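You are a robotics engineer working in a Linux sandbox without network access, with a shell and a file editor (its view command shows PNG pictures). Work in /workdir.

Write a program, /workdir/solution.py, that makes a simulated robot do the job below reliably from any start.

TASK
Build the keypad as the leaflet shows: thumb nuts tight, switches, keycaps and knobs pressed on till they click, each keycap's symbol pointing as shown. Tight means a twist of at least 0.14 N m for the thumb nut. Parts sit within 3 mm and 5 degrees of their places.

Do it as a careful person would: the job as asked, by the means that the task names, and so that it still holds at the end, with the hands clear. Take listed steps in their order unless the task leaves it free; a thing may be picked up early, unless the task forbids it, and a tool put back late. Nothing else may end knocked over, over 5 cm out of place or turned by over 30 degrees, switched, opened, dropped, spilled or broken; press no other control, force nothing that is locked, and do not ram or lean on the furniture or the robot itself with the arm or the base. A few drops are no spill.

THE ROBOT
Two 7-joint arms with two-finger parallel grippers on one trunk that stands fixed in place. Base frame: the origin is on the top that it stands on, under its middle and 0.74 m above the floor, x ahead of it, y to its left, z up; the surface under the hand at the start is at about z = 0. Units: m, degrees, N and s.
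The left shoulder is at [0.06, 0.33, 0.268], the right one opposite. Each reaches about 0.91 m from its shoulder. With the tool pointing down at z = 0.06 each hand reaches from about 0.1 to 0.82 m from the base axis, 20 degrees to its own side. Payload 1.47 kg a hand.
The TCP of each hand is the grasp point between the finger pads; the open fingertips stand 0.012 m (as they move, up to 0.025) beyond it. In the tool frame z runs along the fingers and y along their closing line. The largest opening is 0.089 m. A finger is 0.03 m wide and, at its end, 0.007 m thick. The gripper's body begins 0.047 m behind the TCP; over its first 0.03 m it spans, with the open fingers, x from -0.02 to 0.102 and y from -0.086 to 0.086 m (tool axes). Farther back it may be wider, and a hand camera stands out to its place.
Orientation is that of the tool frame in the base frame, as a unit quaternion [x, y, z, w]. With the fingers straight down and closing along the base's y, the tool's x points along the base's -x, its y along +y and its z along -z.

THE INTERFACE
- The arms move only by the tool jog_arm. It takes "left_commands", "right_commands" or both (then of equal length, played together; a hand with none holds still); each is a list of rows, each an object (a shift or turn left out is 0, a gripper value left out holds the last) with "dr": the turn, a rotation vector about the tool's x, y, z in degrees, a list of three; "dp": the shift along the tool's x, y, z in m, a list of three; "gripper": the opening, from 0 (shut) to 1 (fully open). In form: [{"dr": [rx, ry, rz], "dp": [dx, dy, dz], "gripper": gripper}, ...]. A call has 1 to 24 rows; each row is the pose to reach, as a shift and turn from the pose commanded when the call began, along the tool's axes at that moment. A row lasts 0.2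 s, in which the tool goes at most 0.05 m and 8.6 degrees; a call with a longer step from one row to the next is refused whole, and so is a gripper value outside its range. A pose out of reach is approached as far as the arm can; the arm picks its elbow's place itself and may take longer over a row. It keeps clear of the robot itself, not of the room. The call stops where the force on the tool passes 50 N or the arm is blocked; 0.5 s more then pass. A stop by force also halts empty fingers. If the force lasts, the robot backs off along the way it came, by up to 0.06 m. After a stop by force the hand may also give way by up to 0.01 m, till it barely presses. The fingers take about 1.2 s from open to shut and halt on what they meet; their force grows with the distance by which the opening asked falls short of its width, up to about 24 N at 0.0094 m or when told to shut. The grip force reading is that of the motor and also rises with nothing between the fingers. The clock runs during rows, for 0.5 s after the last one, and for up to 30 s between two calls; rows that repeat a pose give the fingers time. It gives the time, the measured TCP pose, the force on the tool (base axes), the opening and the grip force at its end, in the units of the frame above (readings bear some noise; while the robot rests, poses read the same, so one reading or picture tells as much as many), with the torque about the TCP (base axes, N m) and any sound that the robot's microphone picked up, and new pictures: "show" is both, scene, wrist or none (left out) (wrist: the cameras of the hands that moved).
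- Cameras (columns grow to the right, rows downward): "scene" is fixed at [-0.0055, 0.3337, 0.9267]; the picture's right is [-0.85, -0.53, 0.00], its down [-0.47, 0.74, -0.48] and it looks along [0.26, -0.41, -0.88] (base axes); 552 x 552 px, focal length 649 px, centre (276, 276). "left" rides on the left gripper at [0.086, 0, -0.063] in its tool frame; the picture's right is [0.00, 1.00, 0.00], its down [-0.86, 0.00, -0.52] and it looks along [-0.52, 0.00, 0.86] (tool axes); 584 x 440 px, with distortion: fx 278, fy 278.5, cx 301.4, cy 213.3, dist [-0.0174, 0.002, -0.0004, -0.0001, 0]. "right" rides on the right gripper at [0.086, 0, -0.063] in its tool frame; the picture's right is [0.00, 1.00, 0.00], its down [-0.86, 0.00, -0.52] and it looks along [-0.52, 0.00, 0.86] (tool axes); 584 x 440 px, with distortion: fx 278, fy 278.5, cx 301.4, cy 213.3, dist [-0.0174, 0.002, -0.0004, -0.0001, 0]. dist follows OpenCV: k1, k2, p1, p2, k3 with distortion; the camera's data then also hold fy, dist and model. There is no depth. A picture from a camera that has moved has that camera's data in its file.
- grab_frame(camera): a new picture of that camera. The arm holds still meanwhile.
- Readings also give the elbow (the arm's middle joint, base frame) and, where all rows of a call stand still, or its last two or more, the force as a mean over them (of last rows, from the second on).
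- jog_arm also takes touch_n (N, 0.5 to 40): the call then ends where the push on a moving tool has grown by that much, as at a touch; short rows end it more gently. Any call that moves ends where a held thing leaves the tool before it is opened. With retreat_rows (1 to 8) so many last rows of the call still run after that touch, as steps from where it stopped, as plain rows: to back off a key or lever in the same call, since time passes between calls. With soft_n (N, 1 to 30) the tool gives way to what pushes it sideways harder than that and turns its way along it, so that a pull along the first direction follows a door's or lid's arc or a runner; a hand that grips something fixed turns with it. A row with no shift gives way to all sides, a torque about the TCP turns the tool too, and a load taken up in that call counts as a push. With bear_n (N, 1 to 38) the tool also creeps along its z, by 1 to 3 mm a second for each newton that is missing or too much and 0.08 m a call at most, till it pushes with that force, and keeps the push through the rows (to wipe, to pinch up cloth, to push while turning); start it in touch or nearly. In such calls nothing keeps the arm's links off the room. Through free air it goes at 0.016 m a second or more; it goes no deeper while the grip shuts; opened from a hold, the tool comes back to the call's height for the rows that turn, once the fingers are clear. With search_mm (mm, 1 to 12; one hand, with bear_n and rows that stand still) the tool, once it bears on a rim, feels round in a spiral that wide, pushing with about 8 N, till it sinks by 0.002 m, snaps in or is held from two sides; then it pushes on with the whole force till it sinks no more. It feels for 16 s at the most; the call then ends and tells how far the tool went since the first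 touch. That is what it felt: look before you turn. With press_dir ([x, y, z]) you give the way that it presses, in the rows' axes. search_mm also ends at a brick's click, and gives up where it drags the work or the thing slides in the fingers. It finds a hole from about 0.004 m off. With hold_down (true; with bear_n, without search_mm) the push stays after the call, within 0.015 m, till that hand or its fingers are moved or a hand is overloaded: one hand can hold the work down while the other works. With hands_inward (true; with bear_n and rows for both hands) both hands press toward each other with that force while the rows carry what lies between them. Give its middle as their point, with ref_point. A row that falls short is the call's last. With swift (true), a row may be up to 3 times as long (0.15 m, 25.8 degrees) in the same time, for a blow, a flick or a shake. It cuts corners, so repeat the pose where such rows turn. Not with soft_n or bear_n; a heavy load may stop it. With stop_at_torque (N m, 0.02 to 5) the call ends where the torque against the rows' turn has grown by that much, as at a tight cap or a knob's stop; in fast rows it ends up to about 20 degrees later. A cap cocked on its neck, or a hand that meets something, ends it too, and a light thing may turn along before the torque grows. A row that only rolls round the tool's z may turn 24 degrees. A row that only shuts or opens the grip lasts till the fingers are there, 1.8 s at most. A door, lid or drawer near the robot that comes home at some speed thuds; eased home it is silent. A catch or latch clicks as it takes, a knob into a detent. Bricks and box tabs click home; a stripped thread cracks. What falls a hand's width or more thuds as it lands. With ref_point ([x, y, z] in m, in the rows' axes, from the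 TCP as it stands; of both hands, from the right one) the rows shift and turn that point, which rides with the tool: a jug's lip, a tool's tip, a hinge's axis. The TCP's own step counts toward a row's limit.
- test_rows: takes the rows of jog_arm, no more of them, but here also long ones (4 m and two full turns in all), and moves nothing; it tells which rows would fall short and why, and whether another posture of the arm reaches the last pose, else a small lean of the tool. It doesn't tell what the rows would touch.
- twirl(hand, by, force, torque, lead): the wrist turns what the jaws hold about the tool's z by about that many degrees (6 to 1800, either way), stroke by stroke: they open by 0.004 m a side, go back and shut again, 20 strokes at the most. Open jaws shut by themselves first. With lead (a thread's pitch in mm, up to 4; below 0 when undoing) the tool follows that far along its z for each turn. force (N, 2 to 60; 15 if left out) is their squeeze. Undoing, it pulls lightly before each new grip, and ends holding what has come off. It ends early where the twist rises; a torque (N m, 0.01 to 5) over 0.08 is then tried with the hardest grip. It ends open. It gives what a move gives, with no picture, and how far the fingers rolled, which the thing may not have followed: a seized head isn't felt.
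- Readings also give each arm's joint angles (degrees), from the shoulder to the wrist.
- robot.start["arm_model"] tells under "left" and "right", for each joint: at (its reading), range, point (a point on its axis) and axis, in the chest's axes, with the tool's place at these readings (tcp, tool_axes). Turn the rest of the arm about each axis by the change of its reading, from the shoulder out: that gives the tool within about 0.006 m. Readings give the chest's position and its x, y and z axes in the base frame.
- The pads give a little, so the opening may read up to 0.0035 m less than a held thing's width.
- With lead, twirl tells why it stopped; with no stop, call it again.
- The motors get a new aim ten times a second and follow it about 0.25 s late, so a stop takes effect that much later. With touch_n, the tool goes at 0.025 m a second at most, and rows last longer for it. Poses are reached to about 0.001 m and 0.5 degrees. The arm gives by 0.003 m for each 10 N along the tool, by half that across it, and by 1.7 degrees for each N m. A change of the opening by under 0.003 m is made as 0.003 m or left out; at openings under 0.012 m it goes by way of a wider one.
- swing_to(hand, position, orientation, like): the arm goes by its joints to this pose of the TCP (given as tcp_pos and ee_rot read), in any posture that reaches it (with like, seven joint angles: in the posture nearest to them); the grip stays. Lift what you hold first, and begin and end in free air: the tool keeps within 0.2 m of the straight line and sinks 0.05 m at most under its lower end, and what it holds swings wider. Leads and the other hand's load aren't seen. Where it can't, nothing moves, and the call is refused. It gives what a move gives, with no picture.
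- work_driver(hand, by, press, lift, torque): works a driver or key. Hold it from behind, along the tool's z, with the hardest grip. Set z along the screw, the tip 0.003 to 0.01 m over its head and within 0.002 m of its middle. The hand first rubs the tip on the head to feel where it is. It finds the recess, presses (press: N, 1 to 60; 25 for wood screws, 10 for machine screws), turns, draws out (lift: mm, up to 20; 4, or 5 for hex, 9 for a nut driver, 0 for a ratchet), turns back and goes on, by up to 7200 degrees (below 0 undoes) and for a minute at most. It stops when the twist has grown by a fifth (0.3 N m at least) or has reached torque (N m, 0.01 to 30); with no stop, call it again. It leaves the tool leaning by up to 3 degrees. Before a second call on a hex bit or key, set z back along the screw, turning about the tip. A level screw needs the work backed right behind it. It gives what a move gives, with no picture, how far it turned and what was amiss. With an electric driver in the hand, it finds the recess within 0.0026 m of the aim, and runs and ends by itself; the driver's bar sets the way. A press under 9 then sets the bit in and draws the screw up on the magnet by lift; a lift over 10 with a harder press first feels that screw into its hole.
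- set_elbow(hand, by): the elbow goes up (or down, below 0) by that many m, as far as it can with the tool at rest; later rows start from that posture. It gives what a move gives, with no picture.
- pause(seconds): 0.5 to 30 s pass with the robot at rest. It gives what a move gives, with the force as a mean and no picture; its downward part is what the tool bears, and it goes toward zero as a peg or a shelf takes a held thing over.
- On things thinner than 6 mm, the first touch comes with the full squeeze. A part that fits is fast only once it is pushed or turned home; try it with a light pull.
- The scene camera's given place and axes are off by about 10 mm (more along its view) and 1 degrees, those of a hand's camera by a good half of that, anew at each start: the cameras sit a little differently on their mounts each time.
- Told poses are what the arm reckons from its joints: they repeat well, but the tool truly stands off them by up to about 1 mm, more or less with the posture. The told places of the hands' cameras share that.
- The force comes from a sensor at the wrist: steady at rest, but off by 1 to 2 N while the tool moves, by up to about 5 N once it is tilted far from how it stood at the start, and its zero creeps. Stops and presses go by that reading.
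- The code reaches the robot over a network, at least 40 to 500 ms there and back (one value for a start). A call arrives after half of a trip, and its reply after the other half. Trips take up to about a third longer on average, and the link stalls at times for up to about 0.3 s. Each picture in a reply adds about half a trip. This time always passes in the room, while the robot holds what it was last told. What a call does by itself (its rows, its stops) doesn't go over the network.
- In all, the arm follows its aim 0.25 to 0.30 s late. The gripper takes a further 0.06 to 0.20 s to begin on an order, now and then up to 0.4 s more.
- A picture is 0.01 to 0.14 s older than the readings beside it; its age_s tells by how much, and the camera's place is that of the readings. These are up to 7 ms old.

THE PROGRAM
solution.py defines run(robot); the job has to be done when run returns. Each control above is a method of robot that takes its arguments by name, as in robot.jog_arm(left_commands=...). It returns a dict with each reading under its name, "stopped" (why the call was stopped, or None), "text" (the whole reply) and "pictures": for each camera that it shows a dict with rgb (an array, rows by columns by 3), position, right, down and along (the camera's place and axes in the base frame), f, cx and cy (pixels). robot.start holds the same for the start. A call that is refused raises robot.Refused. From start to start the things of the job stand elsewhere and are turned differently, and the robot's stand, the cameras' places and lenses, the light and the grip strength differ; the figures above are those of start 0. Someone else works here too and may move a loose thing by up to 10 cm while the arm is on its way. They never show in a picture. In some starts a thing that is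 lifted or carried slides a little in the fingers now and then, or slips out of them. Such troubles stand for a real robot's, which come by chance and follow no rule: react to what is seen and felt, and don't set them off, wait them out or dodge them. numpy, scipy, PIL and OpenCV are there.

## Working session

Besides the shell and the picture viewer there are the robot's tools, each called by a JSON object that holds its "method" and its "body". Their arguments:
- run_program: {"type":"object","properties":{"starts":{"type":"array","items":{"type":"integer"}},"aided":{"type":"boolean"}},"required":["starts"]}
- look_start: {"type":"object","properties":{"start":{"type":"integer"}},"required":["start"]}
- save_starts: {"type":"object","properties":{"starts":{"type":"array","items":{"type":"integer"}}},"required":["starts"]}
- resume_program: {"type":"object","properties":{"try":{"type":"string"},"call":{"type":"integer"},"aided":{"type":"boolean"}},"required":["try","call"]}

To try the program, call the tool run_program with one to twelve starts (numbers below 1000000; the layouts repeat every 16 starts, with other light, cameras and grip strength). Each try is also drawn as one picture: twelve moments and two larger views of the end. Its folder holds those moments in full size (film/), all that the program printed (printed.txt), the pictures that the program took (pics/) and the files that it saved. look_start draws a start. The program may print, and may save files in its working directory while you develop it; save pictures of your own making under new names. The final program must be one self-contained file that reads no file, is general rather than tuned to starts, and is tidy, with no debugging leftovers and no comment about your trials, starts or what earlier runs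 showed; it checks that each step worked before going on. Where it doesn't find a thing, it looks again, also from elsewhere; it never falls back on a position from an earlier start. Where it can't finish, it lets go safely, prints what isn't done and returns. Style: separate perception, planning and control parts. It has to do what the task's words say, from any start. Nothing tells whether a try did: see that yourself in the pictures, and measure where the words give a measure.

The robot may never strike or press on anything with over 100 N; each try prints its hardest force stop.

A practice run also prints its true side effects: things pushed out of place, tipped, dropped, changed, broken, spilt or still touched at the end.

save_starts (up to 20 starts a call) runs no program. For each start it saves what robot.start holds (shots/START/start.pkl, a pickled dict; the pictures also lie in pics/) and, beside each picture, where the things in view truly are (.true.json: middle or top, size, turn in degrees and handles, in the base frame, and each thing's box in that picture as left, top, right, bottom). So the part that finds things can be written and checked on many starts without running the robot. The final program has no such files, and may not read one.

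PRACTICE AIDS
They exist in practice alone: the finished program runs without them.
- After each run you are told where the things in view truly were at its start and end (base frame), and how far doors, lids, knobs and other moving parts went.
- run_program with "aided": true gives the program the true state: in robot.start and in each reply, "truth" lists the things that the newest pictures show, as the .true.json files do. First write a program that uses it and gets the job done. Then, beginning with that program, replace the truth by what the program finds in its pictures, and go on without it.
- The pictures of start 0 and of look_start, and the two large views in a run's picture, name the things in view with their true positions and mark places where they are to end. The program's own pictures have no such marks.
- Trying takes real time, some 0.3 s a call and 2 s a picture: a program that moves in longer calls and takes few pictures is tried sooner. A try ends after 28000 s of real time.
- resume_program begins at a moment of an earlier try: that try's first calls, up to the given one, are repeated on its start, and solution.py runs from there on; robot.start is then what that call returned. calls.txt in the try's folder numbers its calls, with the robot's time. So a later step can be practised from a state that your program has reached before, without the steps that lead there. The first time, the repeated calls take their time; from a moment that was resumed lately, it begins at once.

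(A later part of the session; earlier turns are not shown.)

```bash
cd /workdir && cat src/f_control.py && cat src/d_room.py
```

```text
# ==========================================================================
# Control: moving, feeling and looking with one arm
# ==========================================================================

CALL_ROWS = 24
NUT_PITCH = 0.8


class Setback(Exception):
    """A step didn't go as planned; the robot looks the table over and tries again."""


@dataclass
class Load:
    """A part in the fingers: its pose in the tool's frame, and how the camera saw it there."""
    part: Part
    width: float
    held: np.ndarray
    seen: np.ndarray


class Arm:
    """One arm. It keeps track of the commanded pose, from which the robot counts its rows."""

    def __init__(self, robot, hand):
        self.robot, self.hand, self.lens = robot, hand, Lens()
        self.load = None
        self.rest(robot.start)

    def rest(self, reply):
        """Takes in a reply after which the commanded pose is the measured one."""
        self.reply = reply
        self.aim, self.aim_samples = self.pose, 3

    def reading(self, name):
        return self.reply[f"{self.hand}_{name}"]

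    def reports(self, words):
        return words in self.reply["text"]

    @property
    def pose(self):
        return make_pose(Rotation.from_quat(self.reading("ee_rot")).as_matrix(),
                         self.reading("tcp_pos"))

    @property
    def opening(self):
        return self.reading("grip_width")

    @property
    def outline(self):
        """Points all over the hand and what it holds, in the tool's frame."""
        points = hand_points(round(self.opening, 3))
        if self.load is None:
            return points
        corners = transform(self.load.held, self.load.part.shape.corners)
        return np.vstack([points, corners.repeat(2, 0)])

    def rows(self, path, opening=None):
        """Rows for a path; their turns run on past half a turn without a jump."""
        grip = {} if opening is None else {"gripper": float(np.clip(opening / FULL_OPENING, 0, 1))}
        rows, last = [], np.zeros(3)
        for step in (invert(self.aim) @ pose for pose in path):
            vector = rotation_vector(step)
            options = vector + np.outer((0, -360, 360), unit(vector))
            last = options[np.argmin(np.linalg.norm(options - last, axis=1))]
            rows.append(dict(dp=step[:3, 3].tolist(), dr=last.tolist(), **grip))
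        return {f"{self.hand}_commands": rows}

    def reaches(self, path):
        if min(stretch(self.hand, pose) for pose in path) < LEAST_STRETCH:
            return False
        picks = np.unique(np.linspace(len(path) - 1, 0, CALL_ROWS).round().astype(int))
        try:
            reply = self.robot.test_rows(**self.rows([path[i] for i in picks]))
        except self.robot.Refused:
            return False
        return "every row is in reach" in reply["text"]

    def follow(self, path, opening=None, **options):
        """Runs along a path; tells whether its end was reached without a stop."""
        for first in range(0, len(path), CALL_ROWS):
            leg = path[first:first + CALL_ROWS]
            self.reply = self.robot.jog_arm(**self.rows(leg, opening), **options)
            error = invert(leg[-1]) @ self.pose
            arrived = not self.reply["stopped"] and np.linalg.norm(error[:3, 3]) < 4 * MM
            if arrived and "bear_n" not in options:
                self.aim_samples = min(self.aim_samples + 1, 8)
                error = np.r_[error[:3, 3], np.radians(rotation_vector(error))]
                self.aim = leg[-1] @ small_pose(error / self.aim_samples)
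            elif self.reports("lies on the row's line"):
                nearest = min(leg, key=lambda pose: abs(pose[2, 3] - self.pose[2, 3]))
                self.aim = shift(z=self.pose[2, 3] - nearest[2, 3]) @ nearest
            else:
                self.rest(self.reply)
            if self.load and (self.reports("left the tool") or self.opening < 0.5 * self.load.width):
                kind, self.load = self.load.part.kind, None
                raise Setback(f"the {kind} slipped out of the fingers")
            if not arrived:
                return False
        return True

    def move(self, target):
        if not self.follow(straight_path(self.aim, target)):
            raise Setback("the arm was stopped on a short move")

    def rise(self, height=HOVER):
        self.follow(straight_path(self.aim, shift(z=height) @ self.aim))

    def creep(self, targets, force):
        """Goes slowly through poses, ending downward; tells whether it touched something."""
        stops = [self.aim, *targets]
        return not self.follow([pose for start, end in zip(stops, stops[1:])
                                for pose in straight_path(start, end, 0.003)], touch_n=force)

    def route(self, start, end, obstacles, before=()):
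        """The safest way between two poses that the arm can follow after a path, or None."""
        ways = routes(self.hand, start, end, self.outline, obstacles)[:4]
        return next((way for way in ways if self.reaches([*before, *way])), None)

    def fly(self, ends, obstacles):
        """Goes through free air to the first of the poses that is in reach."""
        for end in ends:
            way = self.route(self.aim, end, obstacles)
            if way:
                if not self.follow(way):
                    raise Setback("the arm was stopped on its way")
                return end
        raise Setback("a place is out of the arm's reach")

    @property
    def twisted(self):
        """Whether the elbow has wandered so far aside that the joints may run out."""
        joints = self.reading("joint angles")
        return abs(joints[2]) > 70 or abs(joints[4]) > 40

    def swing(self, end):
        """Goes by the joints to an upright pose high in the air, with the elbow straight up."""
        side = 1 if self.hand == "left" else -1
        like = [-side * bearing(self.hand, end)[0], -30, 0, 145, 0, 65,
                side * (wrist_angle(self.hand, end) - 180)]
        try:
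            self.rest(self.robot.swing_to(
                hand=self.hand, position=end[:3, 3].tolist(), like=[float(angle) for angle in like],
                orientation=Rotation.from_matrix(end[:3, :3]).as_quat().tolist()))
        except self.robot.Refused as refusal:
            raise Setback("the arm can't swing clear") from refusal

    def grip(self, opening):
        self.follow([self.aim], opening)

    def release(self, slack=0.008):
        self.load = None
        self.grip(self.opening + slack)

    def press(self, force):
        """Pushes along the fingers with a force; tells whether something clicked."""
        self.follow([self.aim] * 10, bear_n=force)
        return self.reports("snap")

    def twirl(self, degrees, torque):
        """Screws down what lies between the fingers; tells whether the torque was reached."""
        self.load = None
        self.rest(self.robot.twirl(hand=self.hand, by=float(degrees), torque=torque, lead=NUT_PITCH))
        return self.reports("rose to the torque")

    def look(self):
        picture = self.robot.grab_frame(camera=self.hand)["pictures"][self.hand]
        return View(picture, self.lens, self.pose, self.opening)


# ==========================================================================
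# Perception: what lies where
# ==========================================================================

@dataclass(eq=False)
class Part:
    """A doubtful part may have fallen, and needs a look from several sides."""
    kind: str
    pose: np.ndarray
    doubtful: bool = False

    @property
    def shape(self):
        return SHAPES[self.kind]

    @property
    def corners(self):
        return transform(self.pose, self.shape.corners)

    @property
    def middle(self):
        return self.pose @ self.shape.middle

    @property
    def toppled(self):
        return self.pose[2, 2] < np.cos(np.radians(45 if self.kind in LARGE else 20))

    @property
    def blockers(self):
        return [(solid, self.pose) for solid in self.shape.solids]

    def look_closer(self, views, blockers):
        """Fits the part afresh in close views; tells whether they show it."""
        if self.kind in LARGE:
            level = tilt_of(self.pose) < 0.01
            pose, rise = settle(self.pose) if level else (self.pose, 3)
            pose = refine(self.shape, pose, views, play(5, rise, 3 * (not level), 5),
                          (10, 8, 6, 4, 3, 2, 1.5, 1.5), blockers)
        elif tilt_of(self.pose) > 3 or self.toppled:
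            pose = fit_tumbled(self.kind, self.middle[:3, 3], views, 3, blockers)[1]
        else:
            pose = fit_upright(self.kind, self.pose, views[-1:], 8 if len(views) == 1 else 2, blockers)[1]
        before, now = (support(self.shape, pose, [view], blockers) for view in (views[0], views[-1]))
        seen = now > max(0.36, 0.6 * before)
        if seen:
            self.pose = pose
        return seen


def colour_share(part, views, blockers=()):
    """How much of a part's body shows its colour in the views, leaving glare out."""
    spread = np.linspace(-0.35, 0.35, 6)
    top = part.shape.solids[0].high[0, 2] if part.kind in LARGE else part.shape.size[2]
    points = transform(part.pose, np.array(list(itertools.product(spread, spread, (0.3, 0.7))))
                       * (*part.shape.size[:2], top))
    values = []
    for view in views:
        pixels = view.project(points[view.sees(points, blockers)])
        pixels = pixels[sample(view.rgb, pixels).max(-1, initial=0) < 245]
        values += list(likeness(sample(tint_picture(view), pixels), part.kind) > 0.1)
    return np.mean(values) if values else 1.0


def see_in_hand(part, held, view, resting):
    """Fits a held part near a pose in the tool's frame: (support, pose in that frame)."""
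    if part.kind in WIDE:
        freedom, reaches = play(5, 3, 5, 5), (8, 6, 4, 3, 2, 1.5, 1.5)
    else:
        yaw = 3 * (part.kind not in ROUND)
        freedom = play(2, 0, 0, yaw) if resting else play(0.03, 2, 1, yaw)
        reaches = (4, 3, 2, 1.5, 1.5)
    pose = refine(part.shape, view.tool @ held, [view], freedom, reaches)
    return support(part.shape, pose, [view]), invert(view.tool) @ pose


def calibrate(views):
    """Finds each camera's mount and colour cast from its views of the fingers and large parts."""
    for own in views.values():
        calibrate_on_fingers(own)
        own[0].lens.grey = find_grey(own)
    parts, every = [], sum(views.values(), [])
    for kind in ("board", "plate", "case", "weight"):
        quality, pose = find_large(kind, every, [b for part in parts for b in part.blockers])
        if quality > 0.36:
            parts.append(Part(kind, pose))
    for own in views.values():
        calibrate_on_parts(own, [(part.shape, part.pose) for part in parts])


class Room:
    """What is known of the table: the keypad so far, the loose parts and the clutter."""

    def __init__(self):
        self.case, self.keypad, self.fitted = None, case_shape(), []
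        self.loose, self.on_site = [], None
        self.clutter = np.zeros(MAP_SIZE, np.float32)
        self.failed_grasps, self.mirages = [], []

    def next_site(self, kind):
        return next((site for site in SITES if site.kind == kind and site not in self.fitted), None)

    def missing(self, kind):
        """How many parts of a kind are neither fitted nor known to lie anywhere."""
        known = self.fitted + self.loose + [part for part in (self.case, self.on_site) if part]
        return COUNTS[kind] - sum(thing.kind == kind for thing in known)

    def believable(self, pose):
        """False for a place where close looks have twice found nothing."""
        return sum(gap(pose, other) < 0.008 for other in self.mirages) < 2

    def take_in(self, site):
        self.fitted.append(site)
        self.on_site = None
        self.keypad.add(SHAPES[site.kind], site.seat)

    def take_away(self, part):
        """Notes that a part is lifted; if it was propped up, the prop is still there."""
        if part in self.loose:
            self.loose.remove(part)
        prop = transform(part.pose, part.shape.solids[0].low)[:, 2].max()
        if part.kind in LARGE and prop > 5 * MM:
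            area = cv2.fillConvexPoly(np.zeros(MAP_SIZE, np.float32),
                                      footprint(part.shape, part.pose), float(prop))
            self.clutter = np.maximum(self.clutter, cv2.dilate(area, disc(0.03)))

    def blockers(self, but=None):
        keypad = [] if self.case is None or but is self.case else self.keypad.solids
        others = [part for part in self.loose + [self.on_site] if part and part is not but]
        return ([(solid, self.case.pose) for solid in keypad]
                + [blocker for part in others for blocker in part.blockers])

    def blockers_near(self, part):
        middle, reach = part.middle[:3, 3], np.linalg.norm(part.shape.size) / 2 + 0.04
        return [(solid, pose) for solid, pose in self.blockers(part)
                if solid.depth(transform(invert(pose), middle)) > -reach]

    def lying_on(self, part):
        """The loose parts that cover a part, wholly or partly."""
        def cells(body):
            mask = np.zeros(MAP_SIZE, np.uint8)
            return cv2.fillConvexPoly(mask, footprint(body.shape, body.pose), 1) > 0

        def height(body, points):
            if body.kind in SMALL:
                return body.middle[2, 3]
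            origin, normal = body.pose[:3, 3], body.pose[:3, 2]
            return origin[2] - (points.mean(0) - origin[:2]) @ normal[:2] / normal[2]

        mine, covers = cells(part), []
        for other in self.loose:
            shared = MAP_POINTS[mine & cells(other)]
            if other is not part and len(shared) > 25 and (height(other, shared)
                                                           > height(part, shared) + 2 * MM):
                covers.append(other)
        return covers

    def track_keypad(self, views, guess=None, blockers=()):
        """Fits the keypad afresh near where it was; tells whether the views show it."""
        guess = self.case.pose if guess is None else guess
        pose = refine(self.keypad, guess, views, play(5, 1, 0, 2), (8, 6, 4, 3, 2, 1.5, 1.5),
                      blockers, flat_pose(*guess[:2, 3], 0, yaw_of(guess)))
        seen = support(self.keypad, pose, views, blockers) > 0.36
        if seen:
            self.case.pose = pose
        return seen

    def find_keypad(self, views):
        """Finds the keypad again, wherever it has been moved, by the part that lies on top."""
        if self.track_keypad(best_views(views, self.keypad, self.case.pose, 5)):
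            return True
        top = next((site.kind for site in (PLATE_SITE, BOARD_SITE) if site in self.fitted), "case")
        pose = find_large(top, views)[1]
        if pose is None:
            return False
        pose = flat_pose(*pose[:2, 3], 0, yaw_of(pose))
        return self.track_keypad(best_views(views, self.keypad, pose, 5), stripe_side(pose, views))

    def inspect(self, site, views):
        """The part that stands in or on a site, if the views show one."""
        shape, seat, others = SHAPES[site.kind], self.case.pose @ site.seat, []
        if site.kind in LARGE:
            pose = refine(shape, seat, views, play(3, 5, 3, 3), (6, 5, 4, 3, 2, 1.5, 1.5))
        else:
            others = [blocker for other in self.fitted if other != site
                      for blocker in Part(other.kind, self.case.pose @ other.seat).blockers]
            rises = np.outer(np.arange(-1, site.rim - site.z + 1, 0.5), (0, 0, MM))
            pose = refine(shape, search(shape, seat, views, rises, 1.0, others)[0][1], views,
                          play(0.5, 2, 0, 3 * (site.kind not in ROUND)), (2, 1.5, 1.5), others)
        part = Part(site.kind, pose)
        coloured = site.kind in ROUND or colour_share(part, views, others) > 0.25
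        return part if coloured and support(shape, pose, views, others) > 0.35 else None

    def add_large(self, kinds, views):
        for kind in filter(self.missing, kinds):
            quality, pose = find_large(kind, views, self.blockers(), self.believable)
            if quality > 0.42 and kind == "case":
                self.case = Part(kind, stripe_side(pose, views))
            elif quality > 0.42:
                self.loose.append(Part(kind, pose))

    def read(self, views, site):
        """Takes stock of the table from views all over it, while work goes on at a site."""
        self.loose, self.on_site = [], None
        if self.fitted:
            self.find_keypad(views)
        else:
            self.case = None
            self.add_large(("board", "plate", "case"), views)
        if self.case and site:
            near = best_views(views, SHAPES[site.kind], self.case.pose @ site.seat, 4)
            self.on_site = self.inspect(site, near)
        self.add_large(("board", "plate") if self.fitted else ("weight",), views)
        for kind, pose in find_small(views, self.blockers()):
            if self.missing(kind) and self.believable(pose):
                self.loose.append(Part(kind, pose))
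        self.clutter = np.float32(find_clutter(views, self.blockers()))

    def find_strays(self, kind, views):
        """Adds the missing parts of a small kind that lie toppled, or on top of the keypad."""
        parts = self.loose + [Part(site.kind, self.case.pose @ site.seat) for site in self.fitted]
        free = np.ones(MAP_SIZE, bool)
        for part in parts + [self.on_site]:
            if part and part.kind in SMALL:
                free &= np.linalg.norm(MAP_POINTS - part.middle[:2, 3], axis=-1) > 0.011
        keypad = cv2.fillConvexPoly(np.zeros(MAP_SIZE, np.uint8),
                                    footprint(self.case.shape, self.case.pose), 1) > 0
        levels = [(0.008, free & ~keypad & (self.clutter < 0.05)), (0.035, free & keypad),
                  (0.048, keypad)]
        strays = []
        for quality, pose in find_fallen(kind, views, self.blockers(), levels):
            part = Part(kind, pose, doubtful=True)
            strays.append((quality * colour_share(part, best_views(views, part.shape, pose, 4)), part))
        for quality, part in sorted(strays, key=lambda stray: -stray[0]):
            if (quality > 0.3 and self.missing(kind) > 0 and self.believable(part.middle) and all(
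                    np.linalg.norm((part.middle - other.middle)[:3, 3]) > 0.011
                    for other in parts + self.loose if other.kind in SMALL)):
                self.loose.append(part)
        self.clutter = np.float32(find_clutter(views, self.blockers()))
        return strays
```

```bash
cd /workdir && cat src/e_planning.py
```

```text
# ==========================================================================
# Planning: what lies where, and how a hand can get at it
# ==========================================================================

SHOULDERS = {"left": np.array([0.06, 0.33]), "right": np.array([0.06, -0.33])}
ROBOT_FEET = ((SHOULDERS["left"], 0.064), (SHOULDERS["right"], 0.064), (np.zeros(2), 0.045))
SHOULDER_HEIGHT = 0.268
LEAST_STRETCH = 0.13  # Folded tighter than this, an arm swings its elbow down to the table.
FINGERS_DOWN = make_pose(np.diag([-1.0, 1.0, -1.0]))
ROW_SHIFT, ROW_TURN = 0.045, 7.8
HALF_FINGER = 0.015
HOVER = 0.055
FLIP_PITCH = -64


@dataclass(eq=False)
class Grasp:
    """A way to take a part; purpose is "fit", "move" or "flip"."""
    hand: str
    tool: np.ndarray
    width: float
    opening: float
    purpose: str
    cost: float
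    spin: float = 0.0


class Obstacles:
    """Height maps of all that a hand has to keep clear of."""

    def __init__(self, room, but=None):
        known = np.zeros(MAP_SIZE, np.float32)
        for solid, pose in room.blockers(but):
            inside = cv2.fillConvexPoly(np.zeros(MAP_SIZE, np.uint8), footprint(solid, pose), 1) > 0
            top = transform(pose, solid.high)
            normal = pose[:3, 2]
            if normal[2] > 0.8:
                heights = top[0, 2] - (MAP_POINTS[inside] - top[0, :2]) @ normal[:2] / normal[2]
            else:
                heights = transform(pose, solid.corners)[:, 2].max()
            known[inside] = np.maximum(known[inside], heights)
        for middle, radius in ROBOT_FEET:
            distance = np.linalg.norm(MAP_POINTS - middle, axis=-1)
            known[distance < radius] = 0.012
            known[distance < radius - 0.018] = 0.4
        self.maps = np.dstack([cv2.dilate(known, disc(0.003)), cv2.dilate(known, disc(0.009)),
                               np.float32(room.clutter)])
        self.clearance = CELL * cv2.distanceTransform(
            np.uint8((known == 0) & (room.clutter == 0)), cv2.DIST_L2, 5)

    def risk(self, points):
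        """0 where the points are clear of everything, 10 and more where they hit a known thing."""
        heights = sample(self.maps, to_cells(points), cv2.INTER_NEAREST)
        depths = np.where(heights > 0, heights - points[..., 2:], 0).reshape(-1, 3)
        hit, close, unsure = np.clip(depths.max(0), 0, None)
        return (10 * (hit > 0) + 20 * np.mean(depths[:, 0] > 0) + 1.2 * (close > 0)
                + 4 * np.tanh(unsure / 0.012) + 20 * np.mean(depths[:, 2] > 0))

    def hand_risk(self, tool, opening):
        return self.risk(transform(tool, hand_points(round(opening, 3))))


def tool_pose(position, yaw, pitch=0.0):
    """The tool with its fingers down. At yaw 0 they close along y and the camera is at -x;
    a pitch above 0 lowers the camera's side."""
    return flat_pose(*position, yaw) @ turn("y", -pitch) @ FINGERS_DOWN


def heading(tool):
    return np.degrees(np.arctan2(-tool[0, 1], tool[1, 1]))


def bearing(hand, pose):
    """The direction and distance of a pose from a hand's shoulder."""
    x, y = pose[:2, 3] - SHOULDERS[hand]
    return np.degrees(np.arctan2(y, x)), np.hypot(x, y)


def wrist_angle(hand, tool):
    return (heading(tool) - bearing(hand, tool)[0]) % 360


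def stretch(hand, tool):
    """How far the wrist joint is from the shoulder, with the elbow straight up."""
    flange = (tool @ shift(z=-0.247))[:3, 3] - (*SHOULDERS[hand], SHOULDER_HEIGHT)
    outward = unit(flange * (1, 1, 0))
    return np.linalg.norm(flange - 0.076 * unit(outward - outward @ tool[:3, 2] * tool[:3, 2]))


def strain(hand, tool):
    """0 for a pose in the middle of an arm's range, growing toward its limits."""
    distance, span = bearing(hand, tool)[1], stretch(hand, tool)
    forearm = bearing(hand, tool @ shift(z=-0.27))[1]
    outward = np.degrees(np.arcsin(np.clip((distance - forearm) / 0.27, -1, 1)))
    other = bearing(HANDS[hand == "left"], tool)[1]
    return (20 * (span < LEAST_STRETCH + 0.004) + max(0.16 - span, 0) * 50
            + max(span - 0.38, 0) * 5 + max(span - 0.59, 0) * 150 + max(0.25 - other, 0) * 60
            + max(outward - 10 - 90 * max(distance - 0.3, 0), 0) * 0.3
            + max(abs(wrist_angle(hand, tool) - 175) - 150, 0) * 0.12)


def straight_path(start, end, step=ROW_SHIFT):
    motion = invert(start) @ end
    vector = np.r_[motion[:3, 3], np.radians(rotation_vector(motion))]
    count = int(np.ceil(max(np.linalg.norm(vector[:3]) / step,
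                            np.degrees(np.linalg.norm(vector[3:])) / ROW_TURN, 1e-6)))
    return [start @ small_pose(vector * i / count) for i in range(1, count + 1)]


def arc_path(hand, start, end):
    """A way round the shoulder on which the wrist stays within its range."""
    def coordinates(pose):
        lean = rotation_vector(turn("z", -heading(pose)) @ pose @ FINGERS_DOWN)
        return np.r_[bearing(hand, pose), pose[2, 3], wrist_angle(hand, pose), lean]

    def pose_at(direction, distance, z, wrist, *lean):
        angle = np.radians(direction)
        x, y = SHOULDERS[hand] + distance * np.array([np.cos(angle), np.sin(angle)])
        return (flat_pose(x, y, z, direction + wrist)
                @ small_pose(np.r_[0, 0, 0, np.radians(lean)]) @ FINGERS_DOWN)

    first, last = coordinates(start), coordinates(end)
    change = last - first
    length = np.linalg.norm([np.radians(change[0]) * max(first[1], last[1]), *change[1:3]])
    angle = np.linalg.norm([change[0] + change[3], *change[4:]])
    count = int(np.ceil(max(length / ROW_SHIFT, angle / ROW_TURN, abs(change[3]) / 12, 1e-6)))
    return [pose_at(*(first + change * i / count)) for i in range(1, count + 1)]


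def open_air(hand, tool, z):
    """An upright pose with about the same wrist angle, away from the robot and the far side."""
    side = 1 if hand == "right" else -1
    direction = side * np.clip(side * bearing(hand, tool)[0], 30, 60)
    x, y = SHOULDERS[hand] + 0.33 * turn("z", direction)[:2, 0]
    return tool_pose((x, y, z), direction + np.clip(wrist_angle(hand, tool), 30, 330))


def routes(hand, start, end, points, obstacles):
    """Ways through free air for a hand whose outline is the points, the safest first."""
    def raised(pose, floor):
        return shift(z=max(floor - transform(pose, points)[:, 2].min(), 0)) @ pose

    if gap(start, end) < 3 * MM and np.linalg.norm(rotation_vector(invert(start) @ end)) < 3:
        return [straight_path(start, end)]
    ways = []
    for floor, detour in itertools.product((0.05, 0.09, 0.15), (False, True)):
        stops = [start, raised(start, floor), raised(end, floor), end]
        if detour:
            stops[2:2] = [open_air(hand, stop, stop[2, 3]) for stop in stops[1:3]]
        path = [pose for a, b in zip(stops, stops[1:]) if not np.allclose(a, b, atol=1e-4)
                for pose in arc_path(hand, a, b)] or [end]
        flight = [pose for pose in path if min(gap(pose, start), gap(pose, end)) > 0.004] or [end]
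        cost = max(obstacles.risk(transform(pose, points[::2]) - (0, 0, 0.008))
                   + max(strain(hand, pose) - 3, 0) for pose in flight)
        ways.append((cost + 8 * floor + 0.7 * detour, path))
    return [path for _, path in sorted(ways, key=lambda way: way[0])]


def level_frame(part):
    """A level frame under a small part's middle; if it lies on its side, its top faces -x."""
    up = part.pose[:3, 2]
    on_side = abs(up[2]) < np.cos(np.radians(20))
    yaw = np.degrees(np.arctan2(-up[1], -up[0])) if on_side else yaw_of(part.pose)
    return flat_pose(*part.middle[:2, 3], part.corners[:, 2].min(), yaw), on_side


def pinch(frame, x, y, tip, yaw, pitch, width, middle=0.0, aside=0.0):
    """The tool round the point (x, y, middle) of a frame, its lowest corner at the height tip."""
    sine, cosine = np.sin(np.radians(pitch)), np.cos(np.radians(pitch))
    depth = (middle - tip - HALF_FINGER * abs(sine) + aside * sine) / cosine
    return frame @ tool_pose((x, y, middle), yaw, pitch) @ shift(-aside, 0, depth - tip_reach(width))


def holds(part):
    """The ways to close the fingers on a part, as (tool, width, purpose, cost)."""
    pitches = (12, -12, 24, -24, 34, -36, -48)
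    if part.kind in LARGE:
        for x, y, tip, yaw, width, cost, fits in LARGE_HOLDS[part.kind]:
            for pitch in (0,) + pitches:
                low = tip if pitch == 0 or part.kind != "weight" else 1.5
                tool = pinch(part.pose, x * MM, y * MM, low * MM, yaw, pitch, width * MM,
                             (low + 5) * MM)
                purpose = "fit" if fits and pitch == 0 else "move"
                yield tool, width * MM, purpose, cost + abs(pitch) / 30
        return
    frame, on_side = level_frame(part)
    middle = part.middle[2, 3] - frame[2, 3]
    level = tilt_of(part.pose) < 3
    for yaw in range(0, 360, 30):
        square = yaw % 90 == 0 or (part.kind in ROUND and not on_side)
        width = np.ptp(transform(invert(frame @ turn("z", yaw)), part.corners)[:, 1])
        if square and part.toppled and (yaw == 0 or not on_side):
            for pitch in (10, 0):
                tool = pinch(frame, 0, 0, 1.2 * MM, yaw, pitch, width, middle, -8 * MM)
                yield tool, width, "flip", 1 - pitch / 10
        if square and level and not part.toppled:
            tip, neck = SMALL_HOLDS.get(part.kind, SMALL_HOLDS["cap"])
            for aside in (0, 5, -5):
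                tool = pinch(frame, 0, 0, tip * MM, yaw, 0, neck * MM, middle, aside * MM)
                yield tool, neck * MM, "fit", abs(aside) * 0.3
        for pitch, aside in [(0, 0), (0, 9), (0, -9)] + [(p, np.sign(p) * 8) for p in pitches]:
            tool = pinch(frame, 0, 0, 1.3 * MM, yaw, pitch, width, middle, aside * MM)
            yield tool, width, "move", abs(pitch) / 30 + 0.2 * bool(aside) + 5 * (not square)


def fitting_cost(hand, tool, width, room, obstacles):
    """How awkward a tool pose at the keypad is; the camera should look along the keypad."""
    local = invert(room.case.pose) @ tool
    camera = transform(local, CAMERA_MOUNT[:3, 3])
    return (strain(hand, tool) + obstacles.hand_risk(tool, width + 0.007)
            + 2.5 * abs(np.sin(np.radians(heading(local)))) + 4 * max(abs(camera[0]) - 0.08, 0))


def spins(part, tool):
    """The turns about its own axis with which a part is right at its site."""
    if part.kind in ROUND:
        return [yaw - heading(invert(part.pose) @ tool) for yaw in range(0, 360, 90)]
    return {"weight": (0, 180), "switch": (0, 90, 180, 270)}.get(part.kind, (0,))


def grasps(part, site, room, obstacles, busy_hand=None):
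    """The grasps for a part, the best first; without a site, only those that move it aside."""
    found = []
    for tool, width, purpose, cost in holds(part):
        risk, opening = min(
            (obstacles.hand_risk(tool, opening) + extra, opening) for opening, extra in
            ((min(width + 0.014, FULL_OPENING), 0), (min(width + 0.008, FULL_OPENING), 0.5)))
        cost += risk + sum(3 for failed in room.failed_grasps if gap(failed, tool) < 0.012
                           and np.linalg.norm(rotation_vector(invert(failed) @ tool)) < 8)
        for hand in HANDS:
            grasp = Grasp(hand, tool, width, opening, purpose,
                          cost + strain(hand, tool) + 0.4 * (hand != busy_hand))
            if purpose == "fit" and site is not None:
                for spin in spins(part, tool):
                    goal = room.case.pose @ site.release @ turn("z", spin) @ invert(part.pose) @ tool
                    extra = (fitting_cost(hand, goal, width, room, obstacles)
                             + abs(wrist_angle(hand, goal) - wrist_angle(hand, tool)) / 600)
                    found.append(replace(grasp, cost=grasp.cost + extra, spin=spin))
            found.append(grasp if purpose == "flip" else
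                         replace(grasp, purpose="move", cost=grasp.cost + 4.5))
    return sorted(found, key=lambda grasp: grasp.cost)


def carried_along(tool, old, new):
    """A tool pose that follows a part's middle from an old pose to a new one, and keeps its lean."""
    return (shift(*new[:3, 3]) @ turn("z", yaw_of(new @ invert(old))) @ shift(*-old[:3, 3]) @ tool)


def lookouts(grasp, part, obstacles):
    """Poses over a grasp from which the camera sees the part as steeply as it can."""
    for ahead in (0.07, 0.045, 0.02):
        step = transform(turn("z", heading(grasp.tool)), (ahead, 0, HOVER))
        pose = shift(*step) @ grasp.tool
        _, down, along = transform(invert(pose @ CAMERA_MOUNT), part.middle[:3, 3])
        if (part.kind in SMALL and abs(down) < 0.55 * along
                and obstacles.hand_risk(shift(z=-0.01) @ pose, grasp.opening) < 0.5):
            yield pose
    yield shift(z=HOVER) @ grasp.tool


def workable(case, room):
    """Whether a hand can work, and turn right round, at both ends of a case that stands there."""
    ends = [case @ shift(x * MM, y * MM) for x, y in STUDS]
    for end in ends:
        ring = transform(end, lift_ring(circle(110), 0))
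        if sample(room.clutter, to_cells(ring)).max() > 0.09 or any(
                np.linalg.norm(end[:2, 3] - foot) < 0.12 + radius for foot, radius in ROBOT_FEET):
            return False
    return any(all(0.21 < bearing(hand, end)[1] < 0.66 for end in ends) for hand in HANDS)


def resting_pose(load, yaw, flip):
    """How a held part stands when it first meets the table, with its middle over the origin."""
    part = load.part
    if flip:
        pose = tool_pose((0, 0, 0), yaw, FLIP_PITCH) @ load.held
    elif part.kind in LARGE:
        pose = turn("z", yaw)
    else:
        pose = turn("z", yaw) @ invert(level_frame(part)[0]) @ part.pose
    body = np.vstack([part.shape.corners, transform(invert(load.held), hand_points(load.width))])
    return shift(*-(pose @ part.shape.middle)[:2, 3], -transform(pose, body)[:, 2].min()) @ pose


def resting_places(load, hand, tool, room, flip=False):
    """Tool poses that set a held part down on free table, the best first."""
    part, obstacles, places = load.part, Obstacles(room, load.part), []
    spots = MAP_POINTS[::8, ::8].reshape(-1, 2)
    distances = np.linalg.norm(spots - SHOULDERS[hand], axis=1)
    spots = spots[(distances > 0.24) & (distances < 0.58) & (spots[:, 0] > 0.17)
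                  & (np.abs(spots[:, 1]) < 0.3)]
    patch = np.array(list(itertools.product(*(
        np.linspace(-side / 2, side / 2, int(side / 0.008) + 2) for side in part.shape.size[:2]))))
    for yaw in range(0, 360, 15):
        pose, options = resting_pose(load, yaw, flip), []
        covered = spots[:, None] + patch @ turn("z", -yaw_of(pose))[:2, :2]
        free = sample(obstacles.clearance, to_cells(covered)).min(1)
        costs = (10 * (free < 0.004) - 3 * np.minimum(free / 0.035, 1)
                 + 2 * np.linalg.norm(spots - tool[:2, 3], axis=1))
        for i in np.argsort(costs)[:150 if part.kind == "case" or flip else 12]:
            goal = shift(*spots[i]) @ pose @ invert(load.held)
            wrist = wrist_angle(hand, goal)
            if not (flip and abs(wrist % 180 - 90) > 20
                    or part.kind == "case" and not workable(goal @ load.held, room)):
                options.append((costs[i] + strain(hand, goal) + abs(wrist - wrist_angle(hand, tool)) / 300
                                + obstacles.hand_risk(goal, load.width + 0.012), goal))
        if options:
            cost, goal = min(options, key=lambda option: option[0])
            site = room.next_site(part.kind)
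            if site is not None and not flip and not part.toppled:
                cost += grasps(Part(part.kind, goal @ load.held), site, room, obstacles)[0].cost
            places.append((cost, goal))
    return [goal for _, goal in sorted(places, key=lambda place: place[0])]
```

```bash
cd /workdir && cat src/d_detection.py
```

```text
# ==========================================================================
# Perception: finding the parts on the table
# ==========================================================================

CELL = 0.0015
MAP_X, MAP_Y = np.arange(-0.12, 0.62, CELL), np.arange(-0.55, 0.55, CELL)
MAP_POINTS = np.stack(np.meshgrid(MAP_X, MAP_Y), -1)
MAP_SIZE = MAP_POINTS.shape[:2]


def to_cells(points):
    return (points[..., :2] - MAP_POINTS[0, 0]) / CELL


def to_tints(rgb):
    logs = np.log(rgb + 3)
    return np.stack([logs[..., 0] - logs[..., 1], logs[..., 2] - logs[..., 1], logs.mean(-1)], -1)


def likeness(tints, name):
    """From 0 to 1, how much the tints are like the colour of that name."""
    tint = np.float32(TINTS[name])
    vivid = np.hypot(*tint[:2])
    spread = np.float32([0.08 + 0.12 * vivid, 0.08 + 0.14 * vivid, min(0.17 + vivid, 0.5)])
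    offset = tints - tint
    if vivid < 0.1:
        offset[..., 2] *= np.where(offset[..., 2] * tint[2] > 0, 0.3, 1)
    return np.exp(-0.5 * np.sum((offset / spread) ** 2, -1))


def find_grey(views):
    """The mat's tint in one camera: the commonest nearly neutral colour ahead of the robot."""
    points = np.array(list(itertools.product(np.arange(0.1, 0.42, 0.008),
                                             np.arange(-0.3, 0.3, 0.008), [0])))
    tints = np.vstack([to_tints(sample(view.rgb, view.project(points[view.sees(points)])))
                       for view in views])
    grey = np.zeros(3)
    for radius in (0.25, 0.18, 0.12, 0.08, 0.08):
        grey = np.median(tints[np.linalg.norm(tints[:, :2] - grey[:2], axis=1) < radius], 0)
    return grey


def tint_picture(view):
    """A picture's tints against the mat, with its exposure levelled by the bare table."""
    if view.tints is None:
        tints = to_tints(cv2.GaussianBlur(view.rgb, (0, 0), 0.8)) - np.float32(view.lens.grey)
        few = tints[::6, ::6][view.clear_pixels()[::6, ::6] > 0]
        table = np.maximum(*(likeness(few * (1, 1, 0.25), name) for name in ("mat", "wood"))) > 0.5
        tints[..., 2] -= np.median(few[table, 2]) if table.sum() > 300 else 0
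        view.tints = tints
    return view.tints


def fuse(views, z, blockers, measure):
    """Lays the views on the map at a height; gives the mean of a measure and where it is known.

    The measure takes a view and the pixel of each cell, and returns a stack of maps.
    """
    points = np.dstack([MAP_POINTS[::4, ::4], np.full(MAP_POINTS[::4, ::4].shape[:2], z)])
    coarse = np.float32(to_cells(MAP_POINTS) / 4)
    total, mean = np.zeros(MAP_SIZE, np.float32), 0
    for view in views:
        steepness = (view.eye[2] - z) / np.linalg.norm(points - view.eye, axis=-1)
        layers = np.dstack([view.project(points), np.where(steepness > 0.5, steepness ** 3, 0)])
        layers = cv2.remap(np.float32(layers), coarse, None, cv2.INTER_LINEAR, None,
                           cv2.BORDER_REPLICATE)
        pixels = np.ascontiguousarray(layers[..., :2])
        weight = layers[..., 2] * cv2.remap(view.clear_pixels(blockers), pixels, None,
                                            cv2.INTER_NEAREST)
        mean, total = mean + weight[..., None] * measure(view, pixels), total + weight
    return mean / (total[..., None] + 0.05), total > 0


def colour_measure(*names):
    def measure(view, pixels):
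        tints = tint_picture(view)[::2, ::2]
        return np.dstack([cv2.remap(likeness(tints, name), pixels / 2, None, cv2.INTER_LINEAR)
                          for name in names])
    return measure


def edge_measure(view, pixels):
    flat = cv2.remap(view.lifted, pixels, None, cv2.INTER_LINEAR)
    return direction_field(*gradients(flat, 0.5), 2 * View.EDGE_FLOOR)


def kernel_offsets(reach):
    count = int(reach / CELL) + 1
    return np.stack(np.mgrid[-count:count + 1, -count:count + 1][::-1], -1) * CELL


def correlate(image, kernel):
    return cv2.filter2D(np.ascontiguousarray(image), -1, kernel, borderType=cv2.BORDER_CONSTANT)


def patch_score(colour_map, size, yaw):
    """How well the colour fills a rectangle at each cell, and stays out of its border."""
    offsets = kernel_offsets(np.hypot(*size[:2]) / 2 + 0.012) @ turn("z", yaw)[:2, :2]
    outside = np.max(np.abs(offsets) - np.array(size[:2]) / 2, -1)
    inner, border = outside < -1.5 * MM, (outside > 3 * MM) & (outside < 9 * MM)
    return correlate(colour_map, inner / inner.sum() - 1.2 * border / border.sum())


def rim_score(edge_map, radius, yaw):
    """How well edges run round each cell in a circle (yaw None) or a square."""
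    offsets = kernel_offsets(1.5 * radius + 0.003)
    angle, distance = np.arctan2(offsets[..., 1], offsets[..., 0]), np.linalg.norm(offsets, axis=-1)
    normal = angle if yaw is None else angle - wrap(angle - np.radians(yaw), np.pi / 2)
    near = np.exp(-0.5 * ((distance * np.cos(angle - normal) - radius) / MM) ** 2)
    halves = []
    for start in np.radians(range(0, 360, 90)) + np.radians(yaw or 0):
        half = near * (np.cos(angle - start) > 0)
        halves.append(correlate(edge_map[..., 0], half * np.cos(2 * normal) / half.sum())
                      + correlate(edge_map[..., 1], half * np.sin(2 * normal) / half.sum()))
    return np.min(halves, 0)


def peaks(scores, spacing, count, least):
    """The highest, well parted cells of a stack of maps, as (score, x, y, index of the map)."""
    best, found = np.max(scores, 0), []
    while len(found) < count and best.max() > least:
        row, column = np.unravel_index(best.argmax(), best.shape)
        index = np.argmax([score[row, column] for score in scores])
        found.append((best[row, column], MAP_X[column], MAP_Y[row], index))
        cv2.circle(best, (int(column), int(row)), int(spacing / CELL), 0, -1)
    return found


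def best_views(views, shape, pose, count):
    """The views that show the most of a shape, and the largest."""
    corners = transform(pose, shape.corners[::3])
    merits = [view.sees(corners).mean() ** 2 / np.linalg.norm(view.eye - pose[:3, 3]) ** 2
              for view in views]
    return [views[i] for i in np.argsort(merits)[::-1][:count] if merits[i] > 0.15 * max(merits)]


def silhouette(view, name):
    """A view that shows nothing but where one colour lies."""
    mask = 255 * np.minimum(3 * likeness(tint_picture(view), name), 1)
    return View(dict(view.picture, rgb=mask[..., None].repeat(3, 2)), view.lens, view.tool,
                view.opening)


def stripe_side(pose, views):
    """The case's pose, turned so that the orange stripe is on its front."""
    def redness(side):
        points = transform(side, np.array(list(itertools.product(
            np.arange(-60, 61, 8), [-31], np.arange(3, 18, 1.0)))) * MM)
        values = []
        for view in views:
            if transform(invert(side), view.eye)[1] < -0.06 and view.sees(points).mean() > 0.5:
                tints = sample(tint_picture(view), view.project(points)).reshape(-1, 15, 3)
                values.append(np.median(tints[..., 0], 0).max() - TINTS["case"][0])
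        return max(values, default=0.3)
    return max((pose, pose @ turn("z", 180)), key=redness)


def find_large(kind, views, blockers=(), believable=lambda pose: True):
    """The best match for a large part, lying flat or not, as (support, pose)."""
    shape, fits, yaws = SHAPES[kind], [(0.0, None)], np.arange(0, 180, 5)
    slab = Shape(4)
    slab.body(rectangle(*shape.size[:2] / 2 / MM), 0, 2, foot=0, sides=0)
    colour_map = fuse(views, 0.014, blockers, colour_measure(kind))[0][..., 0]
    scores = [patch_score(colour_map, shape.size, yaw) for yaw in yaws]
    for _, x, y, index in peaks(scores, max(0.4 * shape.size[0], 0.05), 7, 0.1):
        flat = flat_pose(x, y, 0, yaws[index])
        near = best_views(views, shape, flat, 6)
        guesses = [(flat, play(z=0.3), 0.08)]
        if kind != "case":
            raised = refine(slab, flat @ shift(z=0.012), [silhouette(view, kind) for view in near],
                            play(z=20, tilt=20), (14, 12, 10, 8, 6, 4, 3), blockers)
            raised = raised @ shift(z=0.002 - shape.solids[0].high[0, 2])
            guesses += [(flat_pose(*raised[:3, 3], yaw_of(raised)), play(z=5), 0.05),
                        (raised, play(z=5, tilt=5), 0)]
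        for (pose, freedom, bonus), flip in itertools.product(guesses, (0, 180)):
            pose = refine(shape, pose @ turn("z", flip), near, freedom, (6, 5, 4, 3, 2, 1.5, 1.5),
                          blockers)
            if believable(pose @ shape.middle):
                fits.append((support(shape, pose, near, blockers) * (1 + bonus), pose))
        if max(fit[0] for fit in fits) > 0.65:
            break
    return max(fits, key=lambda fit: fit[0])


def settle(pose):
    """A level part's pose, and its play in height: hardly any if it lies on the table."""
    return (shift(z=-pose[2, 3]) @ pose, 0.05) if abs(pose[2, 3]) < 2.5 * MM else (pose, 1.0)


def read_symbol(kind, pose, views, blockers=()):
    """The four ways that a keycap may face as (how well its symbol matches, pose), best first."""
    steps, moves = np.arange(-5.5, 5.6, 0.5), grid(1.5, 0.5)
    face = np.array(list(itertools.product(steps, steps)))
    ink = np.tanh([cv2.pointPolygonTest(np.float32(SYMBOLS[kind]), point, True) * 2 for point in face])
    ink *= -1 if kind in DARK_SYMBOLS else 1
    points, matches = transform(pose, lift_ring(face, CAP_HEIGHT)), np.zeros((4, len(moves)))
    for view in views:
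        seen = view.sees(points, blockers)
        if seen.mean() > 0.6:
            light = sample(view.lifted, view.project(points[seen] + moves[:, None])).mean(-1)
            inks = [np.rot90(ink.reshape(len(steps), -1), turns).ravel()[seen] for turns in range(4)]
            matches += np.corrcoef(inks, light + 1e-3 * ink[seen])[:4, 4:] / len(views)
    return sorted(((match.max(), shift(*moves[match.argmax()]) @ pose @ turn("z", 90 * turns))
                   for turns, match in enumerate(matches)), key=lambda way: -way[0])


def fit_upright(kind, guess, views, reach, blockers=()):
    """Fits a small part that stands upright within reach (mm) of a guess: (support, pose)."""
    shape = SHAPES["cap" if kind in CAP_COLOURS else kind]
    guess, rise = settle(guess)
    freedom = play(5, rise, 0, 0 if kind in ROUND else 20)
    guesses = [search(shape, guess @ turn("z", yaw), views, grid(reach, 1), 1.0, blockers)[0]
               for yaw in ([0] if kind in ROUND else range(-45, 45, 15))]
    pose = refine(shape, max(guesses, key=lambda guess: guess[0])[1], views, freedom,
                  (2, 1.5, 1.5), blockers)
    if kind in CAP_COLOURS:
        pose = refine(SHAPES[kind], read_symbol(kind, pose, views, blockers)[0][1], views, freedom,
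                      (2, 1.5, 1.5), blockers)
    return support(SHAPES[kind], pose, views, blockers), pose


def rim_scores(edge_map):
    """For each kind of small part, its rim's score maps and the yaws that they stand for."""
    yaws = range(0, 90, 15)
    caps = [rim_score(edge_map, 0.008, yaw) for yaw in yaws], yaws
    return {"nut": ([rim_score(edge_map, 0.0106, None)], [0]),
            "knob": ([rim_score(edge_map, 0.0097, None)], [0]),
            "switch": ([rim_score(edge_map, 0.007, yaw) for yaw in yaws], yaws),
            **{colour: caps for colour in CAP_COLOURS}}


def find_small(views, blockers):
    """The small parts that stand upright on the table, as (kind, pose)."""
    colours = fuse(views, 0.010, blockers, colour_measure(*SMALL))[0]
    rims = rim_scores(fuse(views, 0.0115, blockers, edge_measure)[0])
    fits = []
    for layer, kind in enumerate(SMALL):
        colour = np.sqrt(cv2.GaussianBlur(colours[..., layer], (0, 0), 2.5))
        scores, yaws = rims[kind]
        for score, x, y, index in peaks([rim * colour for rim in scores], 0.012,
                                        2 + 2 * COUNTS[kind], 0.06):
            guess = flat_pose(x, y, 0, yaws[index])
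            near = best_views(views, SHAPES[kind], guess, 4)
            quality, pose = fit_upright(kind, guess, near, 2, blockers)
            if quality > 0.42:
                fits.append((quality ** 2 * np.sqrt(score), kind, pose))
    found = []
    for _, kind, pose in sorted(fits, key=lambda fit: -fit[0]):
        room = sum(other == kind for other, _ in found) < COUNTS[kind]
        if room and all(gap(pose, other) > 0.013 for _, other in found):
            found.append((kind, pose))
    return found


def fit_tumbled(kind, middle, views, reach, blockers=()):
    """Fits a small part that lies any way up with its middle near a point: (support, pose).

    Under a low point lies the table, so that each way of resting has its own height.
    """
    shape = SHAPES["cap" if kind in CAP_COLOURS else kind]
    on_table, guesses = middle[2] < 0.015, []
    for tilt in RESTING_TILTS.get(kind, RESTING_TILTS["cap"]):
        level, rest = tilt in (0, 180), turn("x", tilt) @ invert(shape.middle)
        z = -transform(rest, shape.corners)[:, 2].min() if on_table else middle[2]
        moves = grid(reach, reach / 4, 0) if on_table else grid(reach, reach / 3, reach)
        ways = [way for yaw in range(0, 360 if not level else 1 if kind in ROUND else 90, 15)
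                for way in search(shape, flat_pose(*middle[:2], z, yaw) @ rest, views, moves, 1.5,
                                  blockers)]
        guesses += sorted(ways, key=lambda way: -way[0])[:4]
    fits = []
    for _, guess in guesses:
        for freedom in (play(5, 0.1, 0.5, 15), play(5, 3, 10, 15)):
            pose = refine(shape, guess, views, freedom, (4, 3, 2, 1.5, 1.5), blockers)
            fits.append((support(shape, pose, views, blockers) - 0.2 * freedom[3], pose))
    return max(fits, key=lambda fit: fit[0])


def find_fallen(kind, views, blockers, levels):
    """Fits (support, pose) of a small part in any way of lying, at the likeliest places.

    The levels pair heights with masks of where to search there.
    """
    places = []
    for z, mask in levels:
        colour = fuse(views, z, blockers if z < 0.015 else (), colour_measure(kind))[0][..., 0]
        score = patch_score(colour, (0.015, 0.015), 0) * mask
        places += [np.array([x, y, z]) for _, x, y, _ in peaks([score], 0.015, 4, 0.08)]
    return [fit_tumbled(kind, place, best_views(views, SHAPES[kind], shift(*place), 4), 6, blockers)
            for place in places]


def table_measure(view, pixels):
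    """Where a view shows the mat or bare wood, and where the mat alone."""
    tints, wood = tint_picture(view), np.float32(TINTS["wood"][:2])
    woodiness = np.clip(tints[..., :2] @ wood / (wood @ wood), 0, 1.15)
    table = ((np.linalg.norm(tints[..., :2] - woodiness[..., None] * wood, axis=-1) < 0.12)
             & (tints[..., 2] > -0.6) & (tints[..., 2] < 0.25 + 0.5 * woodiness))
    printed = cv2.morphologyEx(tints[..., 2], cv2.MORPH_BLACKHAT, np.ones((9, 9))) > 0.18
    table &= (cv2.dilate(np.uint8(printed), np.ones((13, 13))) == 0) | (woodiness > 0.6)
    return cv2.remap(np.float32(np.dstack([table, table & (woodiness < 0.25)])), pixels, None,
                     cv2.INTER_LINEAR)


def disc(diameter):
    return cv2.getStructuringElement(cv2.MORPH_ELLIPSE, (int(diameter / CELL) | 1,) * 2)


def footprint(solid, pose):
    return cv2.convexHull(np.int32(np.round(to_cells(transform(pose, solid.corners)))))


def find_clutter(views, blockers):
    """A map of how high unknown things may stand: no steeper than a heap on what they cover."""
    shares = fuse(views, 0, blockers, table_measure)[0]
    mat = cv2.morphologyEx(np.uint8(shares[..., 1] > 0.5), cv2.MORPH_OPEN, disc(0.012))
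    on_mat = cv2.morphologyEx(mat, cv2.MORPH_CLOSE, disc(0.04)) > 0
    covered = np.zeros(MAP_SIZE, np.uint8)
    for solid, pose in blockers:
        cv2.fillConvexPoly(covered, footprint(solid, pose), 1)
    bare = (np.where(on_mat, shares[..., 1], shares[..., 0]) > 0.55) | cv2.dilate(covered, disc(0.025))
    bare = cv2.morphologyEx(bare, cv2.MORPH_CLOSE, disc(0.008))
    bare = cv2.morphologyEx(bare, cv2.MORPH_OPEN, disc(0.02))
    _, labels, sizes, _ = cv2.connectedComponentsWithStats(bare)
    clutter = np.uint8(labels != 1 + sizes[1:, cv2.CC_STAT_AREA].argmax())
    depth = cv2.distanceTransform(clutter, cv2.DIST_L2, 5) * CELL
    return clutter * np.minimum(0.008 + 1.8 * depth, 0.25)
```

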